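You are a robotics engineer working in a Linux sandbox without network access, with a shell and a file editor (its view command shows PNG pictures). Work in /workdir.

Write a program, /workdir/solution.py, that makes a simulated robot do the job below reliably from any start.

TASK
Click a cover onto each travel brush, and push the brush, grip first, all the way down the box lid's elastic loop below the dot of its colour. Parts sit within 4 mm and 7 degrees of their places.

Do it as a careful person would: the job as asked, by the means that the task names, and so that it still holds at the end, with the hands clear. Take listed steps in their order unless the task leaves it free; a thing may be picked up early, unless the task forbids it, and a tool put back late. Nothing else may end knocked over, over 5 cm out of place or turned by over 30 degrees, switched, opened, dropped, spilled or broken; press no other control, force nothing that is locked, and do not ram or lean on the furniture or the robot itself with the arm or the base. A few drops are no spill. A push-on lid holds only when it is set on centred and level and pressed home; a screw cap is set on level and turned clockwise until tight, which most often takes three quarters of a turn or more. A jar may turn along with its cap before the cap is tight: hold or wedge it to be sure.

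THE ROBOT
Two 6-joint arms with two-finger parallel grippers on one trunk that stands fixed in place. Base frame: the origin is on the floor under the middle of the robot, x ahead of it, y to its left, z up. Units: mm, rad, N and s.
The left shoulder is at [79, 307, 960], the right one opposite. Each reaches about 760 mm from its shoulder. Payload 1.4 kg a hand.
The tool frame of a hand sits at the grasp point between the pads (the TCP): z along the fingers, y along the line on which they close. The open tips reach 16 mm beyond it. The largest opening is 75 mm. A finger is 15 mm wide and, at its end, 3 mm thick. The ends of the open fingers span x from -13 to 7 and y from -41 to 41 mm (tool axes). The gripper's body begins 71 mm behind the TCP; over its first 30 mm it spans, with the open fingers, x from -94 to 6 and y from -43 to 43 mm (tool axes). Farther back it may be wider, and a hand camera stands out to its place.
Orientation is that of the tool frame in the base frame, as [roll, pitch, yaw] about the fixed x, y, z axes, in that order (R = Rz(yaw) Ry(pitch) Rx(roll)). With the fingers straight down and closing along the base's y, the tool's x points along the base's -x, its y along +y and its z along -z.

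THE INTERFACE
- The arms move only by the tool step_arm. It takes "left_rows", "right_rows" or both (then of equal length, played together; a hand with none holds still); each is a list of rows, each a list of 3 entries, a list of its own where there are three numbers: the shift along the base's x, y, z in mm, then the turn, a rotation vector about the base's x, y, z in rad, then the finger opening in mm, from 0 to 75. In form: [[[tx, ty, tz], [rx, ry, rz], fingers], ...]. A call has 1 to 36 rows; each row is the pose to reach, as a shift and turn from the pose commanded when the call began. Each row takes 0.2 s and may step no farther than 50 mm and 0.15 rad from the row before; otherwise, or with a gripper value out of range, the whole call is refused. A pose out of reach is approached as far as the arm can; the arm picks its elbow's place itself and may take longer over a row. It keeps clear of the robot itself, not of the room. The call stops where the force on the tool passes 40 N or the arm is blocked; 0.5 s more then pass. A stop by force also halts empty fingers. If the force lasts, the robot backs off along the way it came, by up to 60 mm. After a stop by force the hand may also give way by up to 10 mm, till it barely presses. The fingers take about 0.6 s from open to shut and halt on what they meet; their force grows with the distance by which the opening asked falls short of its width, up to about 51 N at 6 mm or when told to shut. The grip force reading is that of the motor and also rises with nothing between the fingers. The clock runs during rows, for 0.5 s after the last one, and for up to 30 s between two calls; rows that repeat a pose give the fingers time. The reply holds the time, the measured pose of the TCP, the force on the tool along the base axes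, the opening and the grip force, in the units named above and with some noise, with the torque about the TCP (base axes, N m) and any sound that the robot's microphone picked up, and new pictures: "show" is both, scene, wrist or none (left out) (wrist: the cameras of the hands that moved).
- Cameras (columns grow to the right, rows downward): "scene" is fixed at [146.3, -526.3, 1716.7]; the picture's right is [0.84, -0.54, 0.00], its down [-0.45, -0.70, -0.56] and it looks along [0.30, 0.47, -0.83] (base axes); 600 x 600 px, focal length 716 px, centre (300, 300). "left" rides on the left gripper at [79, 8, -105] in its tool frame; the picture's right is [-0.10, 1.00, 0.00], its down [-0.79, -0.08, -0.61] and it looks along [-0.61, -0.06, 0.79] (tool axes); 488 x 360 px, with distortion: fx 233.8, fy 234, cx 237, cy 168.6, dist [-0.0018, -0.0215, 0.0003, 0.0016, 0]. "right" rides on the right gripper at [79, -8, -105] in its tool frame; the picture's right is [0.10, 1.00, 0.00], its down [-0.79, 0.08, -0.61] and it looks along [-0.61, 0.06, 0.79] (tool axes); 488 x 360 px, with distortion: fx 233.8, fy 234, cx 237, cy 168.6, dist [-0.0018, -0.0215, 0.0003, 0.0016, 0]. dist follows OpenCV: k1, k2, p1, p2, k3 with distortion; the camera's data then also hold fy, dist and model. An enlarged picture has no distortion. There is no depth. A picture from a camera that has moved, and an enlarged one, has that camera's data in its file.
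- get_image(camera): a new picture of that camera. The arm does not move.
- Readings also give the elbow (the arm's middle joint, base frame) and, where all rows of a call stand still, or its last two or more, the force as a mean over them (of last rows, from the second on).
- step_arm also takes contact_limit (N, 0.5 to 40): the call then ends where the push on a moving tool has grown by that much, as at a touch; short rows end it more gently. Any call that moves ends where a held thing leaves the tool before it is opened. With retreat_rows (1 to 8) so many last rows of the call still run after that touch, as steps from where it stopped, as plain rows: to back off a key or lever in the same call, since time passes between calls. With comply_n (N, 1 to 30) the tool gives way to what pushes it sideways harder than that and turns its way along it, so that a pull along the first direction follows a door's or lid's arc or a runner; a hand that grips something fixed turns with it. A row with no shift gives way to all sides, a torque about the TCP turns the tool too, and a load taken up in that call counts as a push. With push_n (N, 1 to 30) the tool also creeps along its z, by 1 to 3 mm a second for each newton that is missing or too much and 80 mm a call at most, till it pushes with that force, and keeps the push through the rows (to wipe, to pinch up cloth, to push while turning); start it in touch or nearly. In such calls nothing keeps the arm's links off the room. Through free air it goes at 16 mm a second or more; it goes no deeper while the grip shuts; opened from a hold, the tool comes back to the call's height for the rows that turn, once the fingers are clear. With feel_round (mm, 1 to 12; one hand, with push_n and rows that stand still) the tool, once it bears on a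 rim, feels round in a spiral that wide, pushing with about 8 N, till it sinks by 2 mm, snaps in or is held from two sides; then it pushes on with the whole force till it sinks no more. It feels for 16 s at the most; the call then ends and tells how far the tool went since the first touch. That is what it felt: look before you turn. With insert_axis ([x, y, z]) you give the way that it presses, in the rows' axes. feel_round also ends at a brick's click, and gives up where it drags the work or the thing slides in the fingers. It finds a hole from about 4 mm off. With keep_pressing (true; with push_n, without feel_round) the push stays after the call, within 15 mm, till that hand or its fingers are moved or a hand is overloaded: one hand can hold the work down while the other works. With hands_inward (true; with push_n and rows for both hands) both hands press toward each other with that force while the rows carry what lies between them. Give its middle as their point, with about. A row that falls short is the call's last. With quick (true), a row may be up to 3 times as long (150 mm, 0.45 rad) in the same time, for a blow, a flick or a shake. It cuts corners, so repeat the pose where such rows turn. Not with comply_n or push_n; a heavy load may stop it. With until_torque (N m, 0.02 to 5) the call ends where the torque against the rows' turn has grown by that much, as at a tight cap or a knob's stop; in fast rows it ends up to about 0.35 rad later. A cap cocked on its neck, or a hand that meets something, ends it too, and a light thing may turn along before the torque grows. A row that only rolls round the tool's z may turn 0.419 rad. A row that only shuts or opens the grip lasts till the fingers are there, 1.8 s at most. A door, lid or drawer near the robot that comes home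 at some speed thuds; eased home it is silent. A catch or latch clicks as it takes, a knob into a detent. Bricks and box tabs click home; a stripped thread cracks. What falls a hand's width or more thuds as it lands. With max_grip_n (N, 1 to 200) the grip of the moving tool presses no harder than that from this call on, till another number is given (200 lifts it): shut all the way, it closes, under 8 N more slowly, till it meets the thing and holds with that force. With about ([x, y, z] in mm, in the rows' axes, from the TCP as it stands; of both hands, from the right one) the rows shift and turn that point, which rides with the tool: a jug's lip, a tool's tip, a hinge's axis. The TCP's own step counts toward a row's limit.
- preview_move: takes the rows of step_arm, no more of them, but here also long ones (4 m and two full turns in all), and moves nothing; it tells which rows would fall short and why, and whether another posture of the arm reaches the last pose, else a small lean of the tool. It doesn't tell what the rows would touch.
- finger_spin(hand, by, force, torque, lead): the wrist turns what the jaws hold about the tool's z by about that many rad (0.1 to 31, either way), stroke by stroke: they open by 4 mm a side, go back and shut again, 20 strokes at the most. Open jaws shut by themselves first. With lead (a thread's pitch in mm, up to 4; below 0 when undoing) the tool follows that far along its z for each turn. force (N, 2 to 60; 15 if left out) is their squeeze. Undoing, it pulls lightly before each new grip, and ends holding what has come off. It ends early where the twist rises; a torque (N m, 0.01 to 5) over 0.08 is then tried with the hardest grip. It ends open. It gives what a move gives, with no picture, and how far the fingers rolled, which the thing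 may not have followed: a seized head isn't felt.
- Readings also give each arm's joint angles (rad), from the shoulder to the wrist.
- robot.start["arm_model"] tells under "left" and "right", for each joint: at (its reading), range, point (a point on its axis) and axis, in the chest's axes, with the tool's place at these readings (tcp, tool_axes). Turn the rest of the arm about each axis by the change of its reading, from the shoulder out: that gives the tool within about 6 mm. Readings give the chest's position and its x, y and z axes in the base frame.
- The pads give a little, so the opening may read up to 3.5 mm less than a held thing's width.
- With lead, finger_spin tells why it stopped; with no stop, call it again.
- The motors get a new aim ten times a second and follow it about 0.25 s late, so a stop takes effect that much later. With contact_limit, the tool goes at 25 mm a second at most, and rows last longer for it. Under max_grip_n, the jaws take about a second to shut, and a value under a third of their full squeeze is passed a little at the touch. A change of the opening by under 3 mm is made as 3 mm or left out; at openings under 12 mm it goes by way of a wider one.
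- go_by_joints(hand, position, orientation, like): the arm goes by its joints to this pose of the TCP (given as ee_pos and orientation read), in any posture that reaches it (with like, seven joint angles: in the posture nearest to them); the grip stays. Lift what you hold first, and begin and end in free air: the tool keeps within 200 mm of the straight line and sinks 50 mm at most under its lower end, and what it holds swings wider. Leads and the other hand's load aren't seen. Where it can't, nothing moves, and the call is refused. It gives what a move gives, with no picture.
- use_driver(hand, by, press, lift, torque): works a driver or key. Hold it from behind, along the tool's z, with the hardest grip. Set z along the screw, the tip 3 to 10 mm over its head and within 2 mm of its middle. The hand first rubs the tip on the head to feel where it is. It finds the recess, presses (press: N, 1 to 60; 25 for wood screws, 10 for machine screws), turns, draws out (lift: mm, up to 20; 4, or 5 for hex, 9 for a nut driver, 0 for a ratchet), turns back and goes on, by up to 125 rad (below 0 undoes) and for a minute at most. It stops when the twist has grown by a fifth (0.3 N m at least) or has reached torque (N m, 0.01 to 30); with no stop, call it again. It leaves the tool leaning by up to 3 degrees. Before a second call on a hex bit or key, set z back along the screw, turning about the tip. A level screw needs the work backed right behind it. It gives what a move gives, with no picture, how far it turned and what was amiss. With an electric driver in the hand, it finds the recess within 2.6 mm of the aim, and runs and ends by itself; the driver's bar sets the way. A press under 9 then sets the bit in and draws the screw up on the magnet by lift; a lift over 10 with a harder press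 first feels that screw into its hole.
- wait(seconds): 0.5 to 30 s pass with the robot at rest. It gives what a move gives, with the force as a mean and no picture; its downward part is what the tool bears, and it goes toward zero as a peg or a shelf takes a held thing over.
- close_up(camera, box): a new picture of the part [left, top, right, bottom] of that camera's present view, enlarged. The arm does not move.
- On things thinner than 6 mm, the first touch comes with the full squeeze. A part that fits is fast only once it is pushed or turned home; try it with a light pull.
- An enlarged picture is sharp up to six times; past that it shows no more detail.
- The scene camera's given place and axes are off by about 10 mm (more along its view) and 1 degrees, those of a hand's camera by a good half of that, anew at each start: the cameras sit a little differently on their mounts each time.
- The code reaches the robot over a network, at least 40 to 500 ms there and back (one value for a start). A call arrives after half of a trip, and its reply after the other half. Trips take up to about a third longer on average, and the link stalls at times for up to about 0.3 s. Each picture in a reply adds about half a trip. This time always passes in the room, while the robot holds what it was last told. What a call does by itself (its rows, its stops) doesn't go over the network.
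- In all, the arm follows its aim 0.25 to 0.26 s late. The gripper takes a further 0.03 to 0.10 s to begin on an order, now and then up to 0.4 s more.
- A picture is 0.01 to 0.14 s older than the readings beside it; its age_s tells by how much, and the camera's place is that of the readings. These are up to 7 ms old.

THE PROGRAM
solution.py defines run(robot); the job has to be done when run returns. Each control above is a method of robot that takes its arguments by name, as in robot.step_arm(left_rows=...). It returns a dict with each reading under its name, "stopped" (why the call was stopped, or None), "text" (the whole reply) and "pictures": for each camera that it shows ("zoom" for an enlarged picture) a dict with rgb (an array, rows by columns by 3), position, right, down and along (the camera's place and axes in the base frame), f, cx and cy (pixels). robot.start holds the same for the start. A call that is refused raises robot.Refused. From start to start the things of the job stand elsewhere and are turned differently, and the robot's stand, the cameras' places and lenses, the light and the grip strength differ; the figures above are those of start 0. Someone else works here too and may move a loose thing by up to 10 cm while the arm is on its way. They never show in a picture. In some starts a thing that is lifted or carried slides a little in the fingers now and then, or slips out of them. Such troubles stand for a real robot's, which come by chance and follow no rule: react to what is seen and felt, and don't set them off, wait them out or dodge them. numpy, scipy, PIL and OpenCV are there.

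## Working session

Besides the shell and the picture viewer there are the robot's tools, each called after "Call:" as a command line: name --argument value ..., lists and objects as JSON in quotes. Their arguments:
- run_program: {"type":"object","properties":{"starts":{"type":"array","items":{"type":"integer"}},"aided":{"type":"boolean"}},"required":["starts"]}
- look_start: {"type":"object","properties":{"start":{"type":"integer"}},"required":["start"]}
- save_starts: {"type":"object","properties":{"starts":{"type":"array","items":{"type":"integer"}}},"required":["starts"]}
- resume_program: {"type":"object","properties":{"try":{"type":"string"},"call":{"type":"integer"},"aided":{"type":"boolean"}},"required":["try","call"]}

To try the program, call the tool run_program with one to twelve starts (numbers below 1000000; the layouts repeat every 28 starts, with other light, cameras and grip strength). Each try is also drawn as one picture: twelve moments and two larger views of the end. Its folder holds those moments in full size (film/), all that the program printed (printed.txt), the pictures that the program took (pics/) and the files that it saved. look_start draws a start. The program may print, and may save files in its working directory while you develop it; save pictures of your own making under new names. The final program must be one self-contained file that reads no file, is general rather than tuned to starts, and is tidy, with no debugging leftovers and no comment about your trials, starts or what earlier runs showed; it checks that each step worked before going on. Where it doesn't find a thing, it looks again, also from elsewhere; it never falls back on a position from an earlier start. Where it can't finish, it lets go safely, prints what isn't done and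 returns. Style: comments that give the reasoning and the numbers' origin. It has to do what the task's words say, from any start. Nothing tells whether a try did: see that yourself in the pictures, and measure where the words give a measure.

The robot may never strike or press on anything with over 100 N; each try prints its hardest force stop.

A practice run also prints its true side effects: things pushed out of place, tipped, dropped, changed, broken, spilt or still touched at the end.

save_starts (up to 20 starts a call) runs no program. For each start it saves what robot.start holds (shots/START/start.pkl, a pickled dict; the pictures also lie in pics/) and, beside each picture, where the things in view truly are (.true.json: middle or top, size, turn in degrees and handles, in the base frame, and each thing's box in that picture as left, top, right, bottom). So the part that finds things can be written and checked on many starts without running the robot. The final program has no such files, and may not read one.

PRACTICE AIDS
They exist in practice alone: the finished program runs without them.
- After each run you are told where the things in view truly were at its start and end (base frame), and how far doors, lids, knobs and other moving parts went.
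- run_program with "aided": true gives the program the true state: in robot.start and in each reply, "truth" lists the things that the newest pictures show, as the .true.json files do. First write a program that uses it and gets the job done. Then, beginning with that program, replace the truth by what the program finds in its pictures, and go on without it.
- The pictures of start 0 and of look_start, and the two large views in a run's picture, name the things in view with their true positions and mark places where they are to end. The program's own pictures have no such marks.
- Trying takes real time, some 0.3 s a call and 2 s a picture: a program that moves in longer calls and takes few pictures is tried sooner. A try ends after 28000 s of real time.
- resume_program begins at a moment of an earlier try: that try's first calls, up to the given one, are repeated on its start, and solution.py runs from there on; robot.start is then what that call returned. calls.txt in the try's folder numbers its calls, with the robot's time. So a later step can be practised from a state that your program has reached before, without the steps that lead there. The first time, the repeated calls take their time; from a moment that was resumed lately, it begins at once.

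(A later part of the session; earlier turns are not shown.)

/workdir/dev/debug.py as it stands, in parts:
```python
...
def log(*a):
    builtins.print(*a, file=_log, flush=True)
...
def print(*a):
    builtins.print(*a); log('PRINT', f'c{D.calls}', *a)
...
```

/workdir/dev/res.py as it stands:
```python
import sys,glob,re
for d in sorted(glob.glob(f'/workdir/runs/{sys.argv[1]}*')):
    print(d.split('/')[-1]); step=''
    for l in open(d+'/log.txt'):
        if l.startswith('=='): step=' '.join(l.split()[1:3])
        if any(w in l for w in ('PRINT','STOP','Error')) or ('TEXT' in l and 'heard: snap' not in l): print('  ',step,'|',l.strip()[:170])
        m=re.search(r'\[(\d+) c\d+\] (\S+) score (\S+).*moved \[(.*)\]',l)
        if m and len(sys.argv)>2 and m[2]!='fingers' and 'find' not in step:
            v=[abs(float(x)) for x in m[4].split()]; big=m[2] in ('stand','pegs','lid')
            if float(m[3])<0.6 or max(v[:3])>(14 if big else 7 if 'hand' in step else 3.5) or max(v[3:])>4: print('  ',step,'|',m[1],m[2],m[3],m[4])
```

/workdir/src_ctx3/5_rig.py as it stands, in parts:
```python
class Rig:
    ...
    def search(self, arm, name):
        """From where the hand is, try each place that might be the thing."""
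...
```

Call:
run_program --starts '[9,18,23,42,45,47]'

```text
start 9: the program ran to its end; ended at 817 s after 465 calls; force stops 0; side effects: none; picture: runs/023_start9/film.png
truly, at the start (base frame, mm): walnut sketch box middle [340.0, 10.0, 760.0], turned -90.0 degrees; red travel brush middle [365.0, 217.0, 798.0], turned -99.0 degrees; yellow travel brush middle [377.0, 296.0, 799.0], turned -99.0 degrees; green travel brush middle [359.0, 177.0, 800.0], turned -99.0 degrees; blue travel brush middle [371.0, 256.0, 801.0], turned -99.0 degrees; brass travel cover middle [349.0, -148.0, 798.0], turned -76.0 degrees; brass travel cover middle [359.0, -187.0, 798.0], turned -76.0 degrees; brass travel cover middle [368.0, -226.0, 798.0], turned -76.0 degrees; brass travel cover middle [378.0, -265.0, 798.0], turned -76.0 degrees; cover peg block middle [363.0, -207.0, 759.0], turned -76.0 degrees; drilled brush stand middle [368.0, 237.0, 757.0], turned -99.0 degrees; red brush loop middle [482.0, 61.0, 795.0], slid to -0.0 (shut 0.0, open 3.0); blue brush loop middle [482.0, -41.0, 795.0], slid to -0.0 (shut 0.0, open 3.0); yellow brush loop middle [482.0, 27.0, 795.0], slid to -0.0 (shut 0.0, open 3.0); green brush loop middle [482.0, -7.0, 795.0], slid to -0.0 (shut 0.0, open 3.0); walnut box lid middle [547.0, 10.0, 832.0], turned to 145.0 degrees (shut 0.0, open 145.0)
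truly, at the end (base frame, mm): walnut sketch box middle [340.0, 10.0, 760.0], turned -90.0 degrees; red travel brush middle [499.0, 61.0, 805.0], turned -161.0 degrees; yellow travel brush middle [500.0, 27.0, 806.0], turned 175.0 degrees; green travel brush middle [501.0, -7.0, 807.0], turned -131.0 degrees; blue travel brush middle [502.0, -42.0, 807.0], turned -161.0 degrees; brass travel cover middle [530.0, 27.0, 827.0], turned -92.0 degrees; brass travel cover middle [530.0, -42.0, 827.0], turned -89.0 degrees; brass travel cover middle [530.0, 61.0, 827.0], turned -98.0 degrees; brass travel cover middle [530.0, -8.0, 827.0], turned -89.0 degrees; cover peg block middle [363.0, -207.0, 759.0], turned -76.0 degrees; drilled brush stand middle [368.0, 237.0, 757.0], turned -99.0 degrees; blue brush loop middle [482.0, -41.0, 795.0], slid to 0.1 (shut 0.0, open 3.0); first toggle clip middle [520.0, -545.0, 773.0], turned to 115.0 degrees (shut 0.0, open 115.0); green brush loop middle [482.0, -7.0, 795.0], slid to 0.1 (shut 0.0, open 3.0); third toggle clip middle [603.0, -497.0, 773.0], turned to 115.0 degrees (shut 0.0, open 115.0); label middle [566.0, 595.0, 815.0], turned -90.0 degrees
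truly, parts that move: red brush loop slides from 0 (shut) to 3 (open) mm: -0 at the start, -0 to 0.6 on the way, 0.1 at the end; blue brush loop slides from 0 (shut) to 3 (open) mm: -0 at the start, -0 to 0.4 on the way, 0.1 at the end; yellow brush loop slides from 0 (shut) to 3 (open) mm: -0 at the start, -0 to 0.4 on the way, 0.2 at the end; green brush loop slides from 0 (shut) to 3 (open) mm: -0 at the start, -0 to 0.5 on the way, 0.1 at the end; walnut box lid turns from 0 (shut) to 145 (open) degrees: 145 at the start, 145 to 145 on the way, 145 at the end; first toggle clip turns from 0 (shut) to 115 (open) degrees: 115 at the start, 115 to 115 on the way, 115 at the end; third toggle clip turns from 0 (shut) to 115 (open) degrees: 115 at the start, 115 to 115 on the way, 115 at the end
{'stand': [None, None, None, None], 'pegs': [None, None, None, None], 'lid': ['home', 'home', 'home', 'home']}

start 18: the program ran to its end; ended at 921 s after 516 calls; force stops 0; side effects: none; picture: runs/023_start18/film.png
truly, at the start (base frame, mm): walnut sketch box middle [440.0, -40.0, 760.0], turned -90.0 degrees; red travel brush middle [510.0, 174.0, 798.0], turned -80.0 degrees; yellow travel brush middle [496.0, 253.0, 799.0], turned -80.0 degrees; green travel brush middle [517.0, 134.0, 800.0], turned -80.0 degrees; blue travel brush middle [503.0, 213.0, 801.0], turned -80.0 degrees; brass travel cover middle [449.0, -214.0, 798.0], turned -80.0 degrees; brass travel cover middle [456.0, -253.0, 798.0], turned -80.0 degrees; brass travel cover middle [463.0, -293.0, 798.0], turned -80.0 degrees; brass travel cover middle [470.0, -332.0, 798.0], turned -80.0 degrees; cover peg block middle [459.0, -273.0, 759.0], turned -80.0 degrees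; blue brush loop middle [582.0, -91.0, 795.0], slid to -0.0 (shut 0.0, open 3.0); drilled brush stand middle [507.0, 194.0, 757.0], turned -80.0 degrees; green brush loop middle [582.0, -57.0, 795.0], slid to -0.0 (shut 0.0, open 3.0); red brush loop middle [582.0, 11.0, 795.0], slid to -0.0 (shut 0.0, open 3.0); yellow brush loop middle [582.0, -23.0, 795.0], slid to -0.0 (shut 0.0, open 3.0); walnut box lid middle [647.0, -40.0, 832.0], turned to 145.0 degrees (shut 0.0, open 145.0)
truly, at the end (base frame, mm): walnut sketch box middle [440.0, -40.0, 760.0], turned -90.0 degrees; red travel brush middle [600.0, 10.0, 805.0], turned -131.0 degrees; yellow travel brush middle [600.0, -23.0, 806.0], turned -130.0 degrees; green travel brush middle [601.0, -57.0, 807.0], turned -130.0 degrees; blue travel brush middle [602.0, -91.0, 807.0], turned -131.0 degrees; brass travel cover middle [631.0, -23.0, 827.0], turned -88.0 degrees; brass travel cover middle [631.0, -92.0, 827.0], turned -99.0 degrees; brass travel cover middle [631.0, 10.0, 827.0], turned -98.0 degrees; brass travel cover middle [631.0, -57.0, 827.0], turned -91.0 degrees; cover peg block middle [459.0, -273.0, 759.0], turned -80.0 degrees; drilled brush stand middle [507.0, 194.0, 757.0], turned -80.0 degrees; blue brush loop middle [583.0, -91.0, 795.0], slid to 0.1 (shut 0.0, open 3.0); green brush loop middle [583.0, -57.0, 795.0], slid to 0.1 (shut 0.0, open 3.0)
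truly, parts that move: blue brush loop slides from 0 (shut) to 3 (open) mm: -0 at the start, -0 to 0.6 on the way, 0.1 at the end; green brush loop slides from 0 (shut) to 3 (open) mm: -0 at the start, -0 to 0.8 on the way, 0.1 at the end; red brush loop slides from 0 (shut) to 3 (open) mm: -0 at the start, -0 to 1.4 on the way, 0.1 at the end; yellow brush loop slides from 0 (shut) to 3 (open) mm: -0 at the start, -0 to 0.5 on the way, 0.1 at the end; walnut box lid turns from 0 (shut) to 145 (open) degrees: 145 at the start, 145 to 145 on the way, 145 at the end; first toggle clip turns from 0 (shut) to 115 (open) degrees: 115 at the start, 115 to 115 on the way, 115 at the end; third toggle clip turns from 0 (shut) to 115 (open) degrees: 115 at the start, 115 to 115 on the way, 115 at the end
Trouble: the brush stand is not where it was
{'stand': [None, None, None, None], 'pegs': [None, None, None, None], 'lid': ['home', 'home', 'home', 'home']}

start 23: the program ran to its end; ended at 801 s after 494 calls; force stops 0; side effects: none; picture: runs/023_start23/film.png
truly, at the start (base frame, mm): walnut sketch box middle [390.0, 10.0, 760.0], turned -90.0 degrees; red travel brush middle [415.0, 224.0, 798.0], turned -84.0 degrees; yellow travel brush middle [406.0, 303.0, 799.0], turned -84.0 degrees; green travel brush middle [419.0, 184.0, 800.0], turned -84.0 degrees; blue travel brush middle [411.0, 263.0, 801.0], turned -84.0 degrees; brass travel cover middle [459.0, -153.0, 798.0], turned -88.0 degrees; brass travel cover middle [460.0, -193.0, 798.0], turned -88.0 degrees; brass travel cover middle [462.0, -233.0, 798.0], turned -88.0 degrees; brass travel cover middle [463.0, -273.0, 798.0], turned -88.0 degrees; blue brush loop middle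 [532.0, -41.0, 795.0], slid to -0.0 (shut 0.0, open 3.0); cover peg block middle [461.0, -213.0, 759.0], turned -88.0 degrees; green brush loop middle [532.0, -7.0, 795.0], slid to -0.0 (shut 0.0, open 3.0); yellow brush loop middle [532.0, 27.0, 795.0], slid to -0.0 (shut 0.0, open 3.0); red brush loop middle [532.0, 61.0, 795.0], slid to -0.0 (shut 0.0, open 3.0); walnut box lid middle [597.0, 10.0, 832.0], turned to 145.0 degrees (shut 0.0, open 145.0); drilled brush stand middle [413.0, 243.0, 757.0], turned -84.0 degrees
truly, at the end (base frame, mm): walnut sketch box middle [390.0, 10.0, 760.0], turned -90.0 degrees; red travel brush middle [549.0, 60.0, 805.0], turned -131.0 degrees; yellow travel brush middle [550.0, 27.0, 806.0], turned -162.0 degrees; green travel brush middle [551.0, -7.0, 806.0], turned -139.0 degrees; blue travel brush middle [552.0, -41.0, 807.0], turned -131.0 degrees; brass travel cover middle [580.0, 27.0, 827.0], turned -95.0 degrees; brass travel cover middle [581.0, -42.0, 827.0], turned -99.0 degrees; brass travel cover middle [581.0, 60.0, 827.0], turned -100.0 degrees; brass travel cover middle [580.0, -8.0, 827.0], turned -96.0 degrees; cover peg block middle [462.0, -213.0, 759.0], turned -88.0 degrees; drilled brush stand middle [413.0, 243.0, 757.0], turned -84.0 degrees; blue brush loop middle [532.0, -41.0, 795.0], slid to 0.1 (shut 0.0, open 3.0); first toggle clip middle [570.0, -545.0, 773.0], turned to 115.0 degrees (shut 0.0, open 115.0); green brush loop middle [532.0, -7.0, 795.0], slid to 0.1 (shut 0.0, open 3.0)
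truly, parts that move: blue brush loop slides from 0 (shut) to 3 (open) mm: -0 at the start, -0 to 1 on the way, 0.1 at the end; green brush loop slides from 0 (shut) to 3 (open) mm: -0 at the start, -0 to 0.8 on the way, 0.1 at the end; yellow brush loop slides from 0 (shut) to 3 (open) mm: -0 at the start, -0 to 1 on the way, 0.1 at the end; red brush loop slides from 0 (shut) to 3 (open) mm: -0 at the start, -0 to 0.7 on the way, 0.1 at the end; walnut box lid turns from 0 (shut) to 145 (open) degrees: 145 at the start, 145 to 145 on the way, 145 at the end; first toggle clip turns from 0 (shut) to 115 (open) degrees: 115 at the start, 115 to 115 on the way, 115 at the end; third toggle clip turns from 0 (shut) to 115 (open) degrees: 115 at the start, 115 to 115 on the way, 115 at the end
{'stand': [None, None, None, None], 'pegs': [None, None, None, None], 'lid': ['home', 'home', 'home', 'home']}

start 42: the program ran to its end; ended at 898 s after 499 calls; force stops 0; side effects: none; picture: runs/023_start42/film.png
truly, at the start (base frame, mm): walnut sketch box middle [390.0, -40.0, 760.0], turned -90.0 degrees; red travel brush middle [461.0, 166.0, 798.0], turned -80.0 degrees; yellow travel brush middle [447.0, 245.0, 799.0], turned -80.0 degrees; green travel brush middle [468.0, 127.0, 800.0], turned -80.0 degrees; blue travel brush middle [454.0, 206.0, 801.0], turned -80.0 degrees; brass travel cover middle [442.0, -192.0, 798.0], turned -85.0 degrees; brass travel cover middle [445.0, -232.0, 798.0], turned -85.0 degrees; brass travel cover middle [448.0, -272.0, 798.0], turned -85.0 degrees; brass travel cover middle [452.0, -312.0, 798.0], turned -85.0 degrees; cover peg block middle [447.0, -252.0, 759.0], turned -85.0 degrees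; drilled brush stand middle [458.0, 186.0, 757.0], turned -80.0 degrees; red brush loop middle [532.0, 11.0, 795.0], slid to -0.0 (shut 0.0, open 3.0); blue brush loop middle [532.0, -91.0, 795.0], slid to -0.0 (shut 0.0, open 3.0); yellow brush loop middle [532.0, -23.0, 795.0], slid to -0.0 (shut 0.0, open 3.0); walnut box lid middle [597.0, -40.0, 832.0], turned to 145.0 degrees (shut 0.0, open 145.0)
truly, at the end (base frame, mm): walnut sketch box middle [390.0, -40.0, 760.0], turned -90.0 degrees; red travel brush middle [549.0, 11.0, 805.0], turned -130.0 degrees; yellow travel brush middle [550.0, -23.0, 806.0], turned -131.0 degrees; green travel brush middle [551.0, -57.0, 807.0], turned -119.0 degrees; blue travel brush middle [552.0, -92.0, 807.0], turned -131.0 degrees; brass travel cover middle [580.0, -24.0, 827.0], turned -103.0 degrees; brass travel cover middle [580.0, -92.0, 827.0], turned -98.0 degrees; brass travel cover middle [580.0, 11.0, 827.0], turned -99.0 degrees; brass travel cover middle [580.0, -58.0, 827.0], turned -93.0 degrees; cover peg block middle [446.0, -252.0, 759.0], turned -86.0 degrees; drilled brush stand middle [458.0, 186.0, 757.0], turned -80.0 degrees; blue brush loop middle [532.0, -91.0, 795.0], slid to 0.1 (shut 0.0, open 3.0); green brush loop middle [532.0, -57.0, 795.0], slid to 0.2 (shut 0.0, open 3.0); yellow brush loop middle [532.0, -23.0, 795.0], slid to 0.1 (shut 0.0, open 3.0); label middle [616.0, 545.0, 815.0], turned -90.0 degrees; walnut box lid middle [597.0, -40.0, 832.0], turned to 145.0 degrees (shut 0.0, open 145.0)
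truly, parts that move: red brush loop slides from 0 (shut) to 3 (open) mm: -0 at the start, -0 to 0.6 on the way, 0.1 at the end; blue brush loop slides from 0 (shut) to 3 (open) mm: -0 at the start, -0 to 0.9 on the way, 0.1 at the end; yellow brush loop slides from 0 (shut) to 3 (open) mm: -0 at the start, -0 to 0.9 on the way, 0.1 at the end; walnut box lid turns from 0 (shut) to 145 (open) degrees: 145 at the start, 145 to 145 on the way, 145 at the end; green brush loop slides from 0 (shut) to 3 (open) mm: -0 at the start, -0 to 0.9 on the way, 0.2 at the end; first toggle clip turns from 0 (shut) to 115 (open) degrees: 115 at the start, 115 to 115 on the way, 115 at the end; third toggle clip turns from 0 (shut) to 115 (open) degrees: 115 at the start, 115 to 115 on the way, 115 at the end
{'stand': [None, None, None, None], 'pegs': [None, None, None, None], 'lid': ['home', 'home', 'home', 'home']}

start 45: the program ran to its end; ended at 766 s after 407 calls; force stops 0; side effects: none; picture: runs/023_start45/film.png
truly, at the start (base frame, mm): walnut sketch box middle [290.0, -90.0, 760.0], turned -90.0 degrees; red travel brush middle [316.0, 125.0, 798.0], turned -83.0 degrees; yellow travel brush middle [306.0, 205.0, 799.0], turned -83.0 degrees; green travel brush middle [320.0, 85.0, 800.0], turned -83.0 degrees; blue travel brush middle [311.0, 165.0, 801.0], turned -83.0 degrees; brass travel cover middle [356.0, -265.0, 798.0], turned -96.0 degrees; brass travel cover middle [351.0, -305.0, 798.0], turned -96.0 degrees; brass travel cover middle [347.0, -344.0, 798.0], turned -96.0 degrees; brass travel cover middle [342.0, -384.0, 798.0], turned -96.0 degrees; drilled brush stand middle [313.0, 145.0, 757.0], turned -83.0 degrees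; red brush loop middle [432.0, -39.0, 795.0], slid to -0.0 (shut 0.0, open 3.0); yellow brush loop middle [432.0, -73.0, 795.0], slid to -0.0 (shut 0.0, open 3.0); green brush loop middle [432.0, -107.0, 795.0], slid to -0.0 (shut 0.0, open 3.0); blue brush loop middle [432.0, -141.0, 795.0], slid to -0.0 (shut 0.0, open 3.0); cover peg block middle [349.0, -324.0, 759.0], turned -96.0 degrees; walnut box lid middle [497.0, -90.0, 832.0], turned to 145.0 degrees (shut 0.0, open 145.0)
truly, at the end (base frame, mm): walnut sketch box middle [290.0, -90.0, 760.0], turned -90.0 degrees; red travel brush middle [449.0, -40.0, 805.0], turned -112.0 degrees; yellow travel brush middle [450.0, -74.0, 806.0], turned -112.0 degrees; green travel brush middle [451.0, -107.0, 807.0], turned -111.0 degrees; blue travel brush middle [452.0, -141.0, 807.0], turned -112.0 degrees; brass travel cover middle [480.0, -74.0, 827.0], turned -76.0 degrees; brass travel cover middle [480.0, -142.0, 827.0], turned -81.0 degrees; brass travel cover middle [480.0, -40.0, 827.0], turned -80.0 degrees; brass travel cover middle [480.0, -107.0, 827.0], turned -71.0 degrees; cover peg block middle [350.0, -325.0, 759.0], turned -96.0 degrees; blue brush loop middle [432.0, -141.0, 795.0], slid to 0.1 (shut 0.0, open 3.0); green brush loop middle [432.0, -107.0, 795.0], slid to 0.1 (shut 0.0, open 3.0); label middle [516.0, 495.0, 815.0], turned -90.0 degrees; drilled brush stand middle [313.0, 145.0, 757.0], turned -83.0 degrees; walnut box lid middle [497.0, -90.0, 832.0], turned to 145.0 degrees (shut 0.0, open 145.0); yellow brush loop middle [432.0, -73.0, 795.0], slid to 0.1 (shut 0.0, open 3.0)
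truly, parts that move: red brush loop slides from 0 (shut) to 3 (open) mm: -0 at the start, -0 to 0.6 on the way, 0.1 at the end; yellow brush loop slides from 0 (shut) to 3 (open) mm: -0 at the start, -0 to 1.3 on the way, 0.1 at the end; green brush loop slides from 0 (shut) to 3 (open) mm: -0 at the start, -0 to 0.7 on the way, 0.1 at the end; blue brush loop slides from 0 (shut) to 3 (open) mm: -0 at the start, -0 to 1 on the way, 0.1 at the end; walnut box lid turns from 0 (shut) to 145 (open) degrees: 145 at the start, 145 to 145 on the way, 145 at the end; first toggle clip turns from 0 (shut) to 115 (open) degrees: 115 at the start, 115 to 115 on the way, 115 at the end; third toggle clip turns from 0 (shut) to 115 (open) degrees: 115 at the start, 115 to 115 on the way, 115 at the end
{'stand': [None, None, None, None], 'pegs': [None, None, None, None], 'lid': ['home', 'home', 'home', 'home']}

start 47: the program ran to its end; ended at 730 s after 461 calls; force stops 0; side effects: none; picture: runs/023_start47/film.png
truly, at the start (base frame, mm): walnut sketch box middle [340.0, 10.0, 760.0], turned -90.0 degrees; red travel brush middle [380.0, 232.0, 798.0], turned -67.0 degrees; yellow travel brush middle [349.0, 306.0, 799.0], turned -67.0 degrees; green travel brush middle [395.0, 195.0, 800.0], turned -67.0 degrees; blue travel brush middle [364.0, 269.0, 801.0], turned -67.0 degrees; brass travel cover middle [415.0, -161.0, 798.0], turned -106.0 degrees; brass travel cover middle [404.0, -199.0, 798.0], turned -106.0 degrees; brass travel cover middle [393.0, -238.0, 798.0], turned -106.0 degrees; brass travel cover middle [381.0, -276.0, 798.0], turned -106.0 degrees; drilled brush stand middle [372.0, 250.0, 757.0], turned -67.0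 degrees; red brush loop middle [482.0, 61.0, 795.0], slid to -0.0 (shut 0.0, open 3.0); yellow brush loop middle [482.0, 27.0, 795.0], slid to -0.0 (shut 0.0, open 3.0); green brush loop middle [482.0, -7.0, 795.0], slid to -0.0 (shut 0.0, open 3.0); walnut box lid middle [547.0, 10.0, 832.0], turned to 145.0 degrees (shut 0.0, open 145.0); blue brush loop middle [482.0, -41.0, 795.0], slid to -0.0 (shut 0.0, open 3.0); first toggle clip middle [520.0, -545.0, 773.0], turned to 115.0 degrees (shut 0.0, open 115.0)
truly, at the end (base frame, mm): walnut sketch box middle [340.0, 10.0, 760.0], turned -90.0 degrees; red travel brush middle [499.0, 62.0, 805.0], turned -119.0 degrees; yellow travel brush middle [500.0, 28.0, 806.0], turned -131.0 degrees; green travel brush middle [501.0, -7.0, 806.0], turned -132.0 degrees; blue travel brush middle [502.0, -40.0, 807.0], turned -128.0 degrees; brass travel cover middle [530.0, 27.0, 827.0], turned -97.0 degrees; brass travel cover middle [530.0, -40.0, 827.0], turned -104.0 degrees; brass travel cover middle [530.0, 61.0, 827.0], turned -97.0 degrees; brass travel cover middle [530.0, -7.0, 827.0], turned -103.0 degrees; cover peg block middle [398.0, -218.0, 759.0], turned -106.0 degrees; drilled brush stand middle [372.0, 250.0, 757.0], turned -67.0 degrees; blue brush loop middle [482.0, -41.0, 795.0], slid to 0.2 (shut 0.0, open 3.0); first toggle clip middle [520.0, -545.0, 773.0], turned to 115.0 degrees (shut 0.0, open 115.0); green brush loop middle [482.0, -7.0, 795.0], slid to 0.1 (shut 0.0, open 3.0); third toggle clip middle [603.0, -497.0, 773.0], turned to 115.0 degrees (shut 0.0, open 115.0); label middle [566.0, 595.0, 815.0], turned -90.0 degrees
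truly, parts that move: red brush loop slides from 0 (shut) to 3 (open) mm: -0 at the start, -0 to 0.7 on the way, 0.2 at the end; yellow brush loop slides from 0 (shut) to 3 (open) mm: -0 at the start, -0 to 0.5 on the way, 0.1 at the end; green brush loop slides from 0 (shut) to 3 (open) mm: -0 at the start, -0 to 0.5 on the way, 0.1 at the end; walnut box lid turns from 0 (shut) to 145 (open) degrees: 145 at the start, 145 to 145 on the way, 145 at the end; blue brush loop slides from 0 (shut) to 3 (open) mm: -0 at the start, -0 to 0.6 on the way, 0.2 at the end; first toggle clip turns from 0 (shut) to 115 (open) degrees: 115 at the start, 115 to 115 on the way, 115 at the end; third toggle clip turns from 0 (shut) to 115 (open) degrees: 115 at the start, 115 to 115 on the way, 115 at the end
{'stand': [None, None, None, None], 'pegs': [None, None, None, None], 'lid': ['home', 'home', 'home', 'home']}
```

```bash
cd /workdir; cp -r src src_ctx5a; python3 dev/res.py 023 x; grep -B6 -A3 "PRINT c.*Trouble" runs/023_start18/log.txt | cut -c1-170; grep -h "dip off" runs/023*/log.txt | sed 's/.*dip off//' | tr '\n' ' '
```

```text
023_start18
   take_stock c19 | 008 stand 0.38 -29.9  22.4 -13.8  -0.7   9.2   0.4
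   take_stock c19 | 009 stand 0.45 -42.1 -11.3   6.   -1.9   1.6   0.1
   take_stock c19 | PRINT c23 Trouble: the brush stand is not where it was
   take_stock c31 | 014 stand 0.81  -6.3 -16.   -1.8  -0.9   0.8   0.5
   take_cover c69 | 032 covered 0.48  0. -0. -0.  0. -0. -0.
   take_cover c202 | 066 covered 0.49  0. -0.  0.  0.  0. -0.
   take_cover c335 | 101 covered 0.50  0.  0. -0. -0. -0.  0.
   take_stock c513 | PRINT c516 {'stand': [None, None, None, None], 'pegs': [None, None, None, None], 'lid': ['home', 'home', 'home', 'home']}
023_start23
   set_cover c41 | 016 stand 0.84 -19.1   0.8   3.2   0.6   0.2   1.8
   take_cover c61 | 025 covered 0.52  0.  -0.1  0.   0.  -0.  -0. 
   take_cover c183 | 060 covered 0.55 -0. -0. -0.  0.  0.  0.
   take_cover c304 | 094 covered 0.50  0.  -0.  -0.   0.1 -0.  -0. 
   take_stock c491 | PRINT c494 {'stand': [None, None, None, None], 'pegs': [None, None, None, None], 'lid': ['home', 'home', 'home', 'home']}
023_start42
   take_cover c56 | 026 covered 0.50  0. -0. -0. -0. -0. -0.
   take_cover c180 | 060 covered 0.51  0.  0.  0. -0. -0.  0.
   take_cover c307 | 094 covered 0.49  0. -0.  0. -0. -0. -0.
   take_stock c496 | PRINT c499 {'stand': [None, None, None, None], 'pegs': [None, None, None, None], 'lid': ['home', 'home', 'home', 'home']}
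023_start45
   set_cover c42 | 016 stand 0.80 19.4  3.7  0.8  1.1 -0.2  0.5
   take_stock c404 | PRINT c407 {'stand': [None, None, None, None], 'pegs': [None, None, None, None], 'lid': ['home', 'home', 'home', 'home']}
023_start47
   take_cover c58 | 025 covered 0.50  0.  0. -0. -0. -0.  0.
   take_cover c173 | 058 covered 0.49  0. -0.  0. -0.  0. -0.
   take_cover c281 | 092 covered 0.50  0. -0. -0. -0. -0.  0.
   take_stock c458 | PRINT c461 {'stand': [None, None, None, None], 'pegs': [None, None, None, None], 'lid': ['home', 'home', 'home', 'home']}
023_start9
   take_cover c65 | 025 covered 0.49  0.  0. -0.  0. -0.  0.
   take_cover c185 | 058 covered 0.50  0.  0.  0. -0. -0.  0.
   take_stock c462 | PRINT c465 {'stand': [None, None, None, None], 'pegs': [None, None, None, None], 'lid': ['home', 'home', 'home', 'home']}
   [006 c16] pegs score 0.94 n 345 at [ 460.9 -275.7  741.7] sd [0.4 0.1 0.5] moved [ 0.6  0.2  3.4 -0.3 -0.5 -2.9]
== find c16 t19.3 lid cccc bbbb ----
   [007 c19] lid score 0.91 n 264 at [546.6 -36.9 779.2] sd [0.9 0.3 0.6] moved [ 15.6  -6.6 -10.5   0.4   0.3  -1.1]
== take_stock c19 t24.5 stand cccc bbbb ----
   [008 c22] stand score 0.38 n 154 at [ 450.  -245.4  724.8] sd [1.7 2.8 3. ] moved [-29.9  22.4 -13.8  -0.7   9.2   0.4]
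   [009 c23] stand score 0.45 n 210 at [ 451.2 -280.6  744.2] sd [0.5 1.1 1.1] moved [-42.1 -11.3   6.   -1.9   1.6   0.1]
PRINT c23 Trouble: the brush stand is not where it was
== regroup c26 t37.6 cccc bbbb ----
== find c28 t43.7 stand cccc bbbb ----
   [013 c31] stand score 0.86 n 186 at [499.5 210.3 734.8] sd [1.  0.2 1.2] moved [ 8.7  3.4 -3.3  0.5 -0.7 -3.1]
 [2.9 0.3 1.4]  [-0.  -0.3  1.9]  [ 0.5 -0.1  2.4]  [-1.5  0.1 -2.1]  [1.6 0.2 1.3]  [ 0.6  0.3 -0.5]  [-0.4 -0.1 -0.7]  [-2.2  0.  -3. ]  [ 1.1 -0.3  1.7]  [2.6 0.6 4.4]  [ 2.1  0.6 -3.2]  [-0.3  0.1  2.1]  [0.3 0.1 2. ]  [ 1.3 -0.1  1.8]  [ 3.7 -0.1  4. ]  [ 2.3 -0.1 -1.1]  [ 2.2 -0.   0.2]  [-0.9  0.1 -1.7]  [-0.1  0.   3. ]  [3.5 0.6 1. ]  [0.3 0.2 2.6]  [0.3 0.  0.2]  [0.9 0.  1. ]  [-1.7  0.6 -2.9]  [-0.8 -0.3  1.6]  [ 0.4 -0.1  0.8]  [ 1.4 -0.2  1.8]  [ 0.3 -0.1 -0.8]  [-0.1  0.1  0.5]  [ 0.7 -0.  -0.2]  [ 1.   0.  -0.3]  [-1.1  0.1 -1.9]  [ 1.2 -0.1  1.1]  [-1.1 -0.1 -0.4]  [ 1.2 -0.1  4.7]  [-0.4 -0.1 -0.7]  [-0.6  0.1 -0.4]  [3.2 0.3 3.4]  [ 1.8  0.3 -1.1]  [ 0.2 -0.2  1.3]  [ 0.2  0.2 -1. ]  [0.2 0.2 4.3]  [-1.5  0.2 -3.1] 
```

```bash
cd /workdir && python3 - <<'EOF'
import glob,re,collections
S=collections.defaultdict(list)
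for d in sorted(glob.glob('runs/02[23]_*'))+sorted(glob.glob('runs/019_*')):
    step=''; seats={}
    for l in open(d+'/log.txt'):
        if l.startswith('=='): step=l.split()[1]
        m=re.search(r'\] (stand|pegs|lid) score (\S+)',l)
        if m and (m[1]!='stand' or '023' in d): S[(m[1],'find' if step=='find' else 'other')].append(float(m[2]))
        m=re.search(r'\] (cover|covered) score (\S+).*moved \[(.*)\]',l)
        if m and step in('set_cover','push_in'):
            v=[abs(float(x)) for x in m[3].split()]
            if max(v[:3])>2.5 or max(v[3:])>2.5: print(d,step,l.strip()[:150])
for k,v in sorted(S.items()): print(k,len(v),sorted(v)[:22])
EOF
grep -A3 "== find c8\|== find c9\|== find c1[0-9] t.* stand" runs/023_start18/log.txt | head -5 | cut -c1-150
```

```text
('lid', 'find') 31 [0.12, 0.16, 0.26, 0.26, 0.44, 0.47, 0.86, 0.86, 0.87, 0.87, 0.87, 0.88, 0.88, 0.88, 0.88, 0.89, 0.89, 0.89, 0.89, 0.89, 0.89, 0.9]
('lid', 'other') 437 [0.77, 0.79, 0.79, 0.79, 0.79, 0.79, 0.8, 0.8, 0.8, 0.8, 0.8, 0.8, 0.8, 0.8, 0.8, 0.8, 0.8, 0.8, 0.8, 0.8, 0.8, 0.81]
('pegs', 'find') 25 [0.9, 0.91, 0.92, 0.92, 0.92, 0.92, 0.92, 0.92, 0.92, 0.92, 0.93, 0.93, 0.93, 0.93, 0.93, 0.93, 0.94, 0.94, 0.94, 0.94, 0.94, 0.94]
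('pegs', 'other') 271 [0.81, 0.82, 0.82, 0.82, 0.82, 0.82, 0.82, 0.82, 0.82, 0.82, 0.82, 0.82, 0.82, 0.83, 0.83, 0.83, 0.83, 0.83, 0.83, 0.84, 0.85, 0.85]
('stand', 'find') 7 [0.57, 0.83, 0.85, 0.86, 0.87, 0.87, 0.88]
('stand', 'other') 94 [0.38, 0.45, 0.75, 0.76, 0.76, 0.76, 0.77, 0.77, 0.78, 0.78, 0.78, 0.78, 0.78, 0.78, 0.79, 0.79, 0.79, 0.8, 0.8, 0.8, 0.8, 0.8]
== find c8 t6.7 stand cccc bbbb ----
   [005 c12] stand score 0.57 n 196 at [ 500.6 -261.4  749.4] sd [1.8 3.  2.5] moved [-2.7 -4.9  9.4 -0.6 -2.6 -4.7]
== find c12 t12.1 pegs cccc bbbb ----
   [006 c16] pegs score 0.94 n 345 at [ 460.9 -275.7  741.7] sd [0.4 0.1 0.5] moved [ 0.6  0.2  3.4 -0.3 -0.5 -2.9]
```

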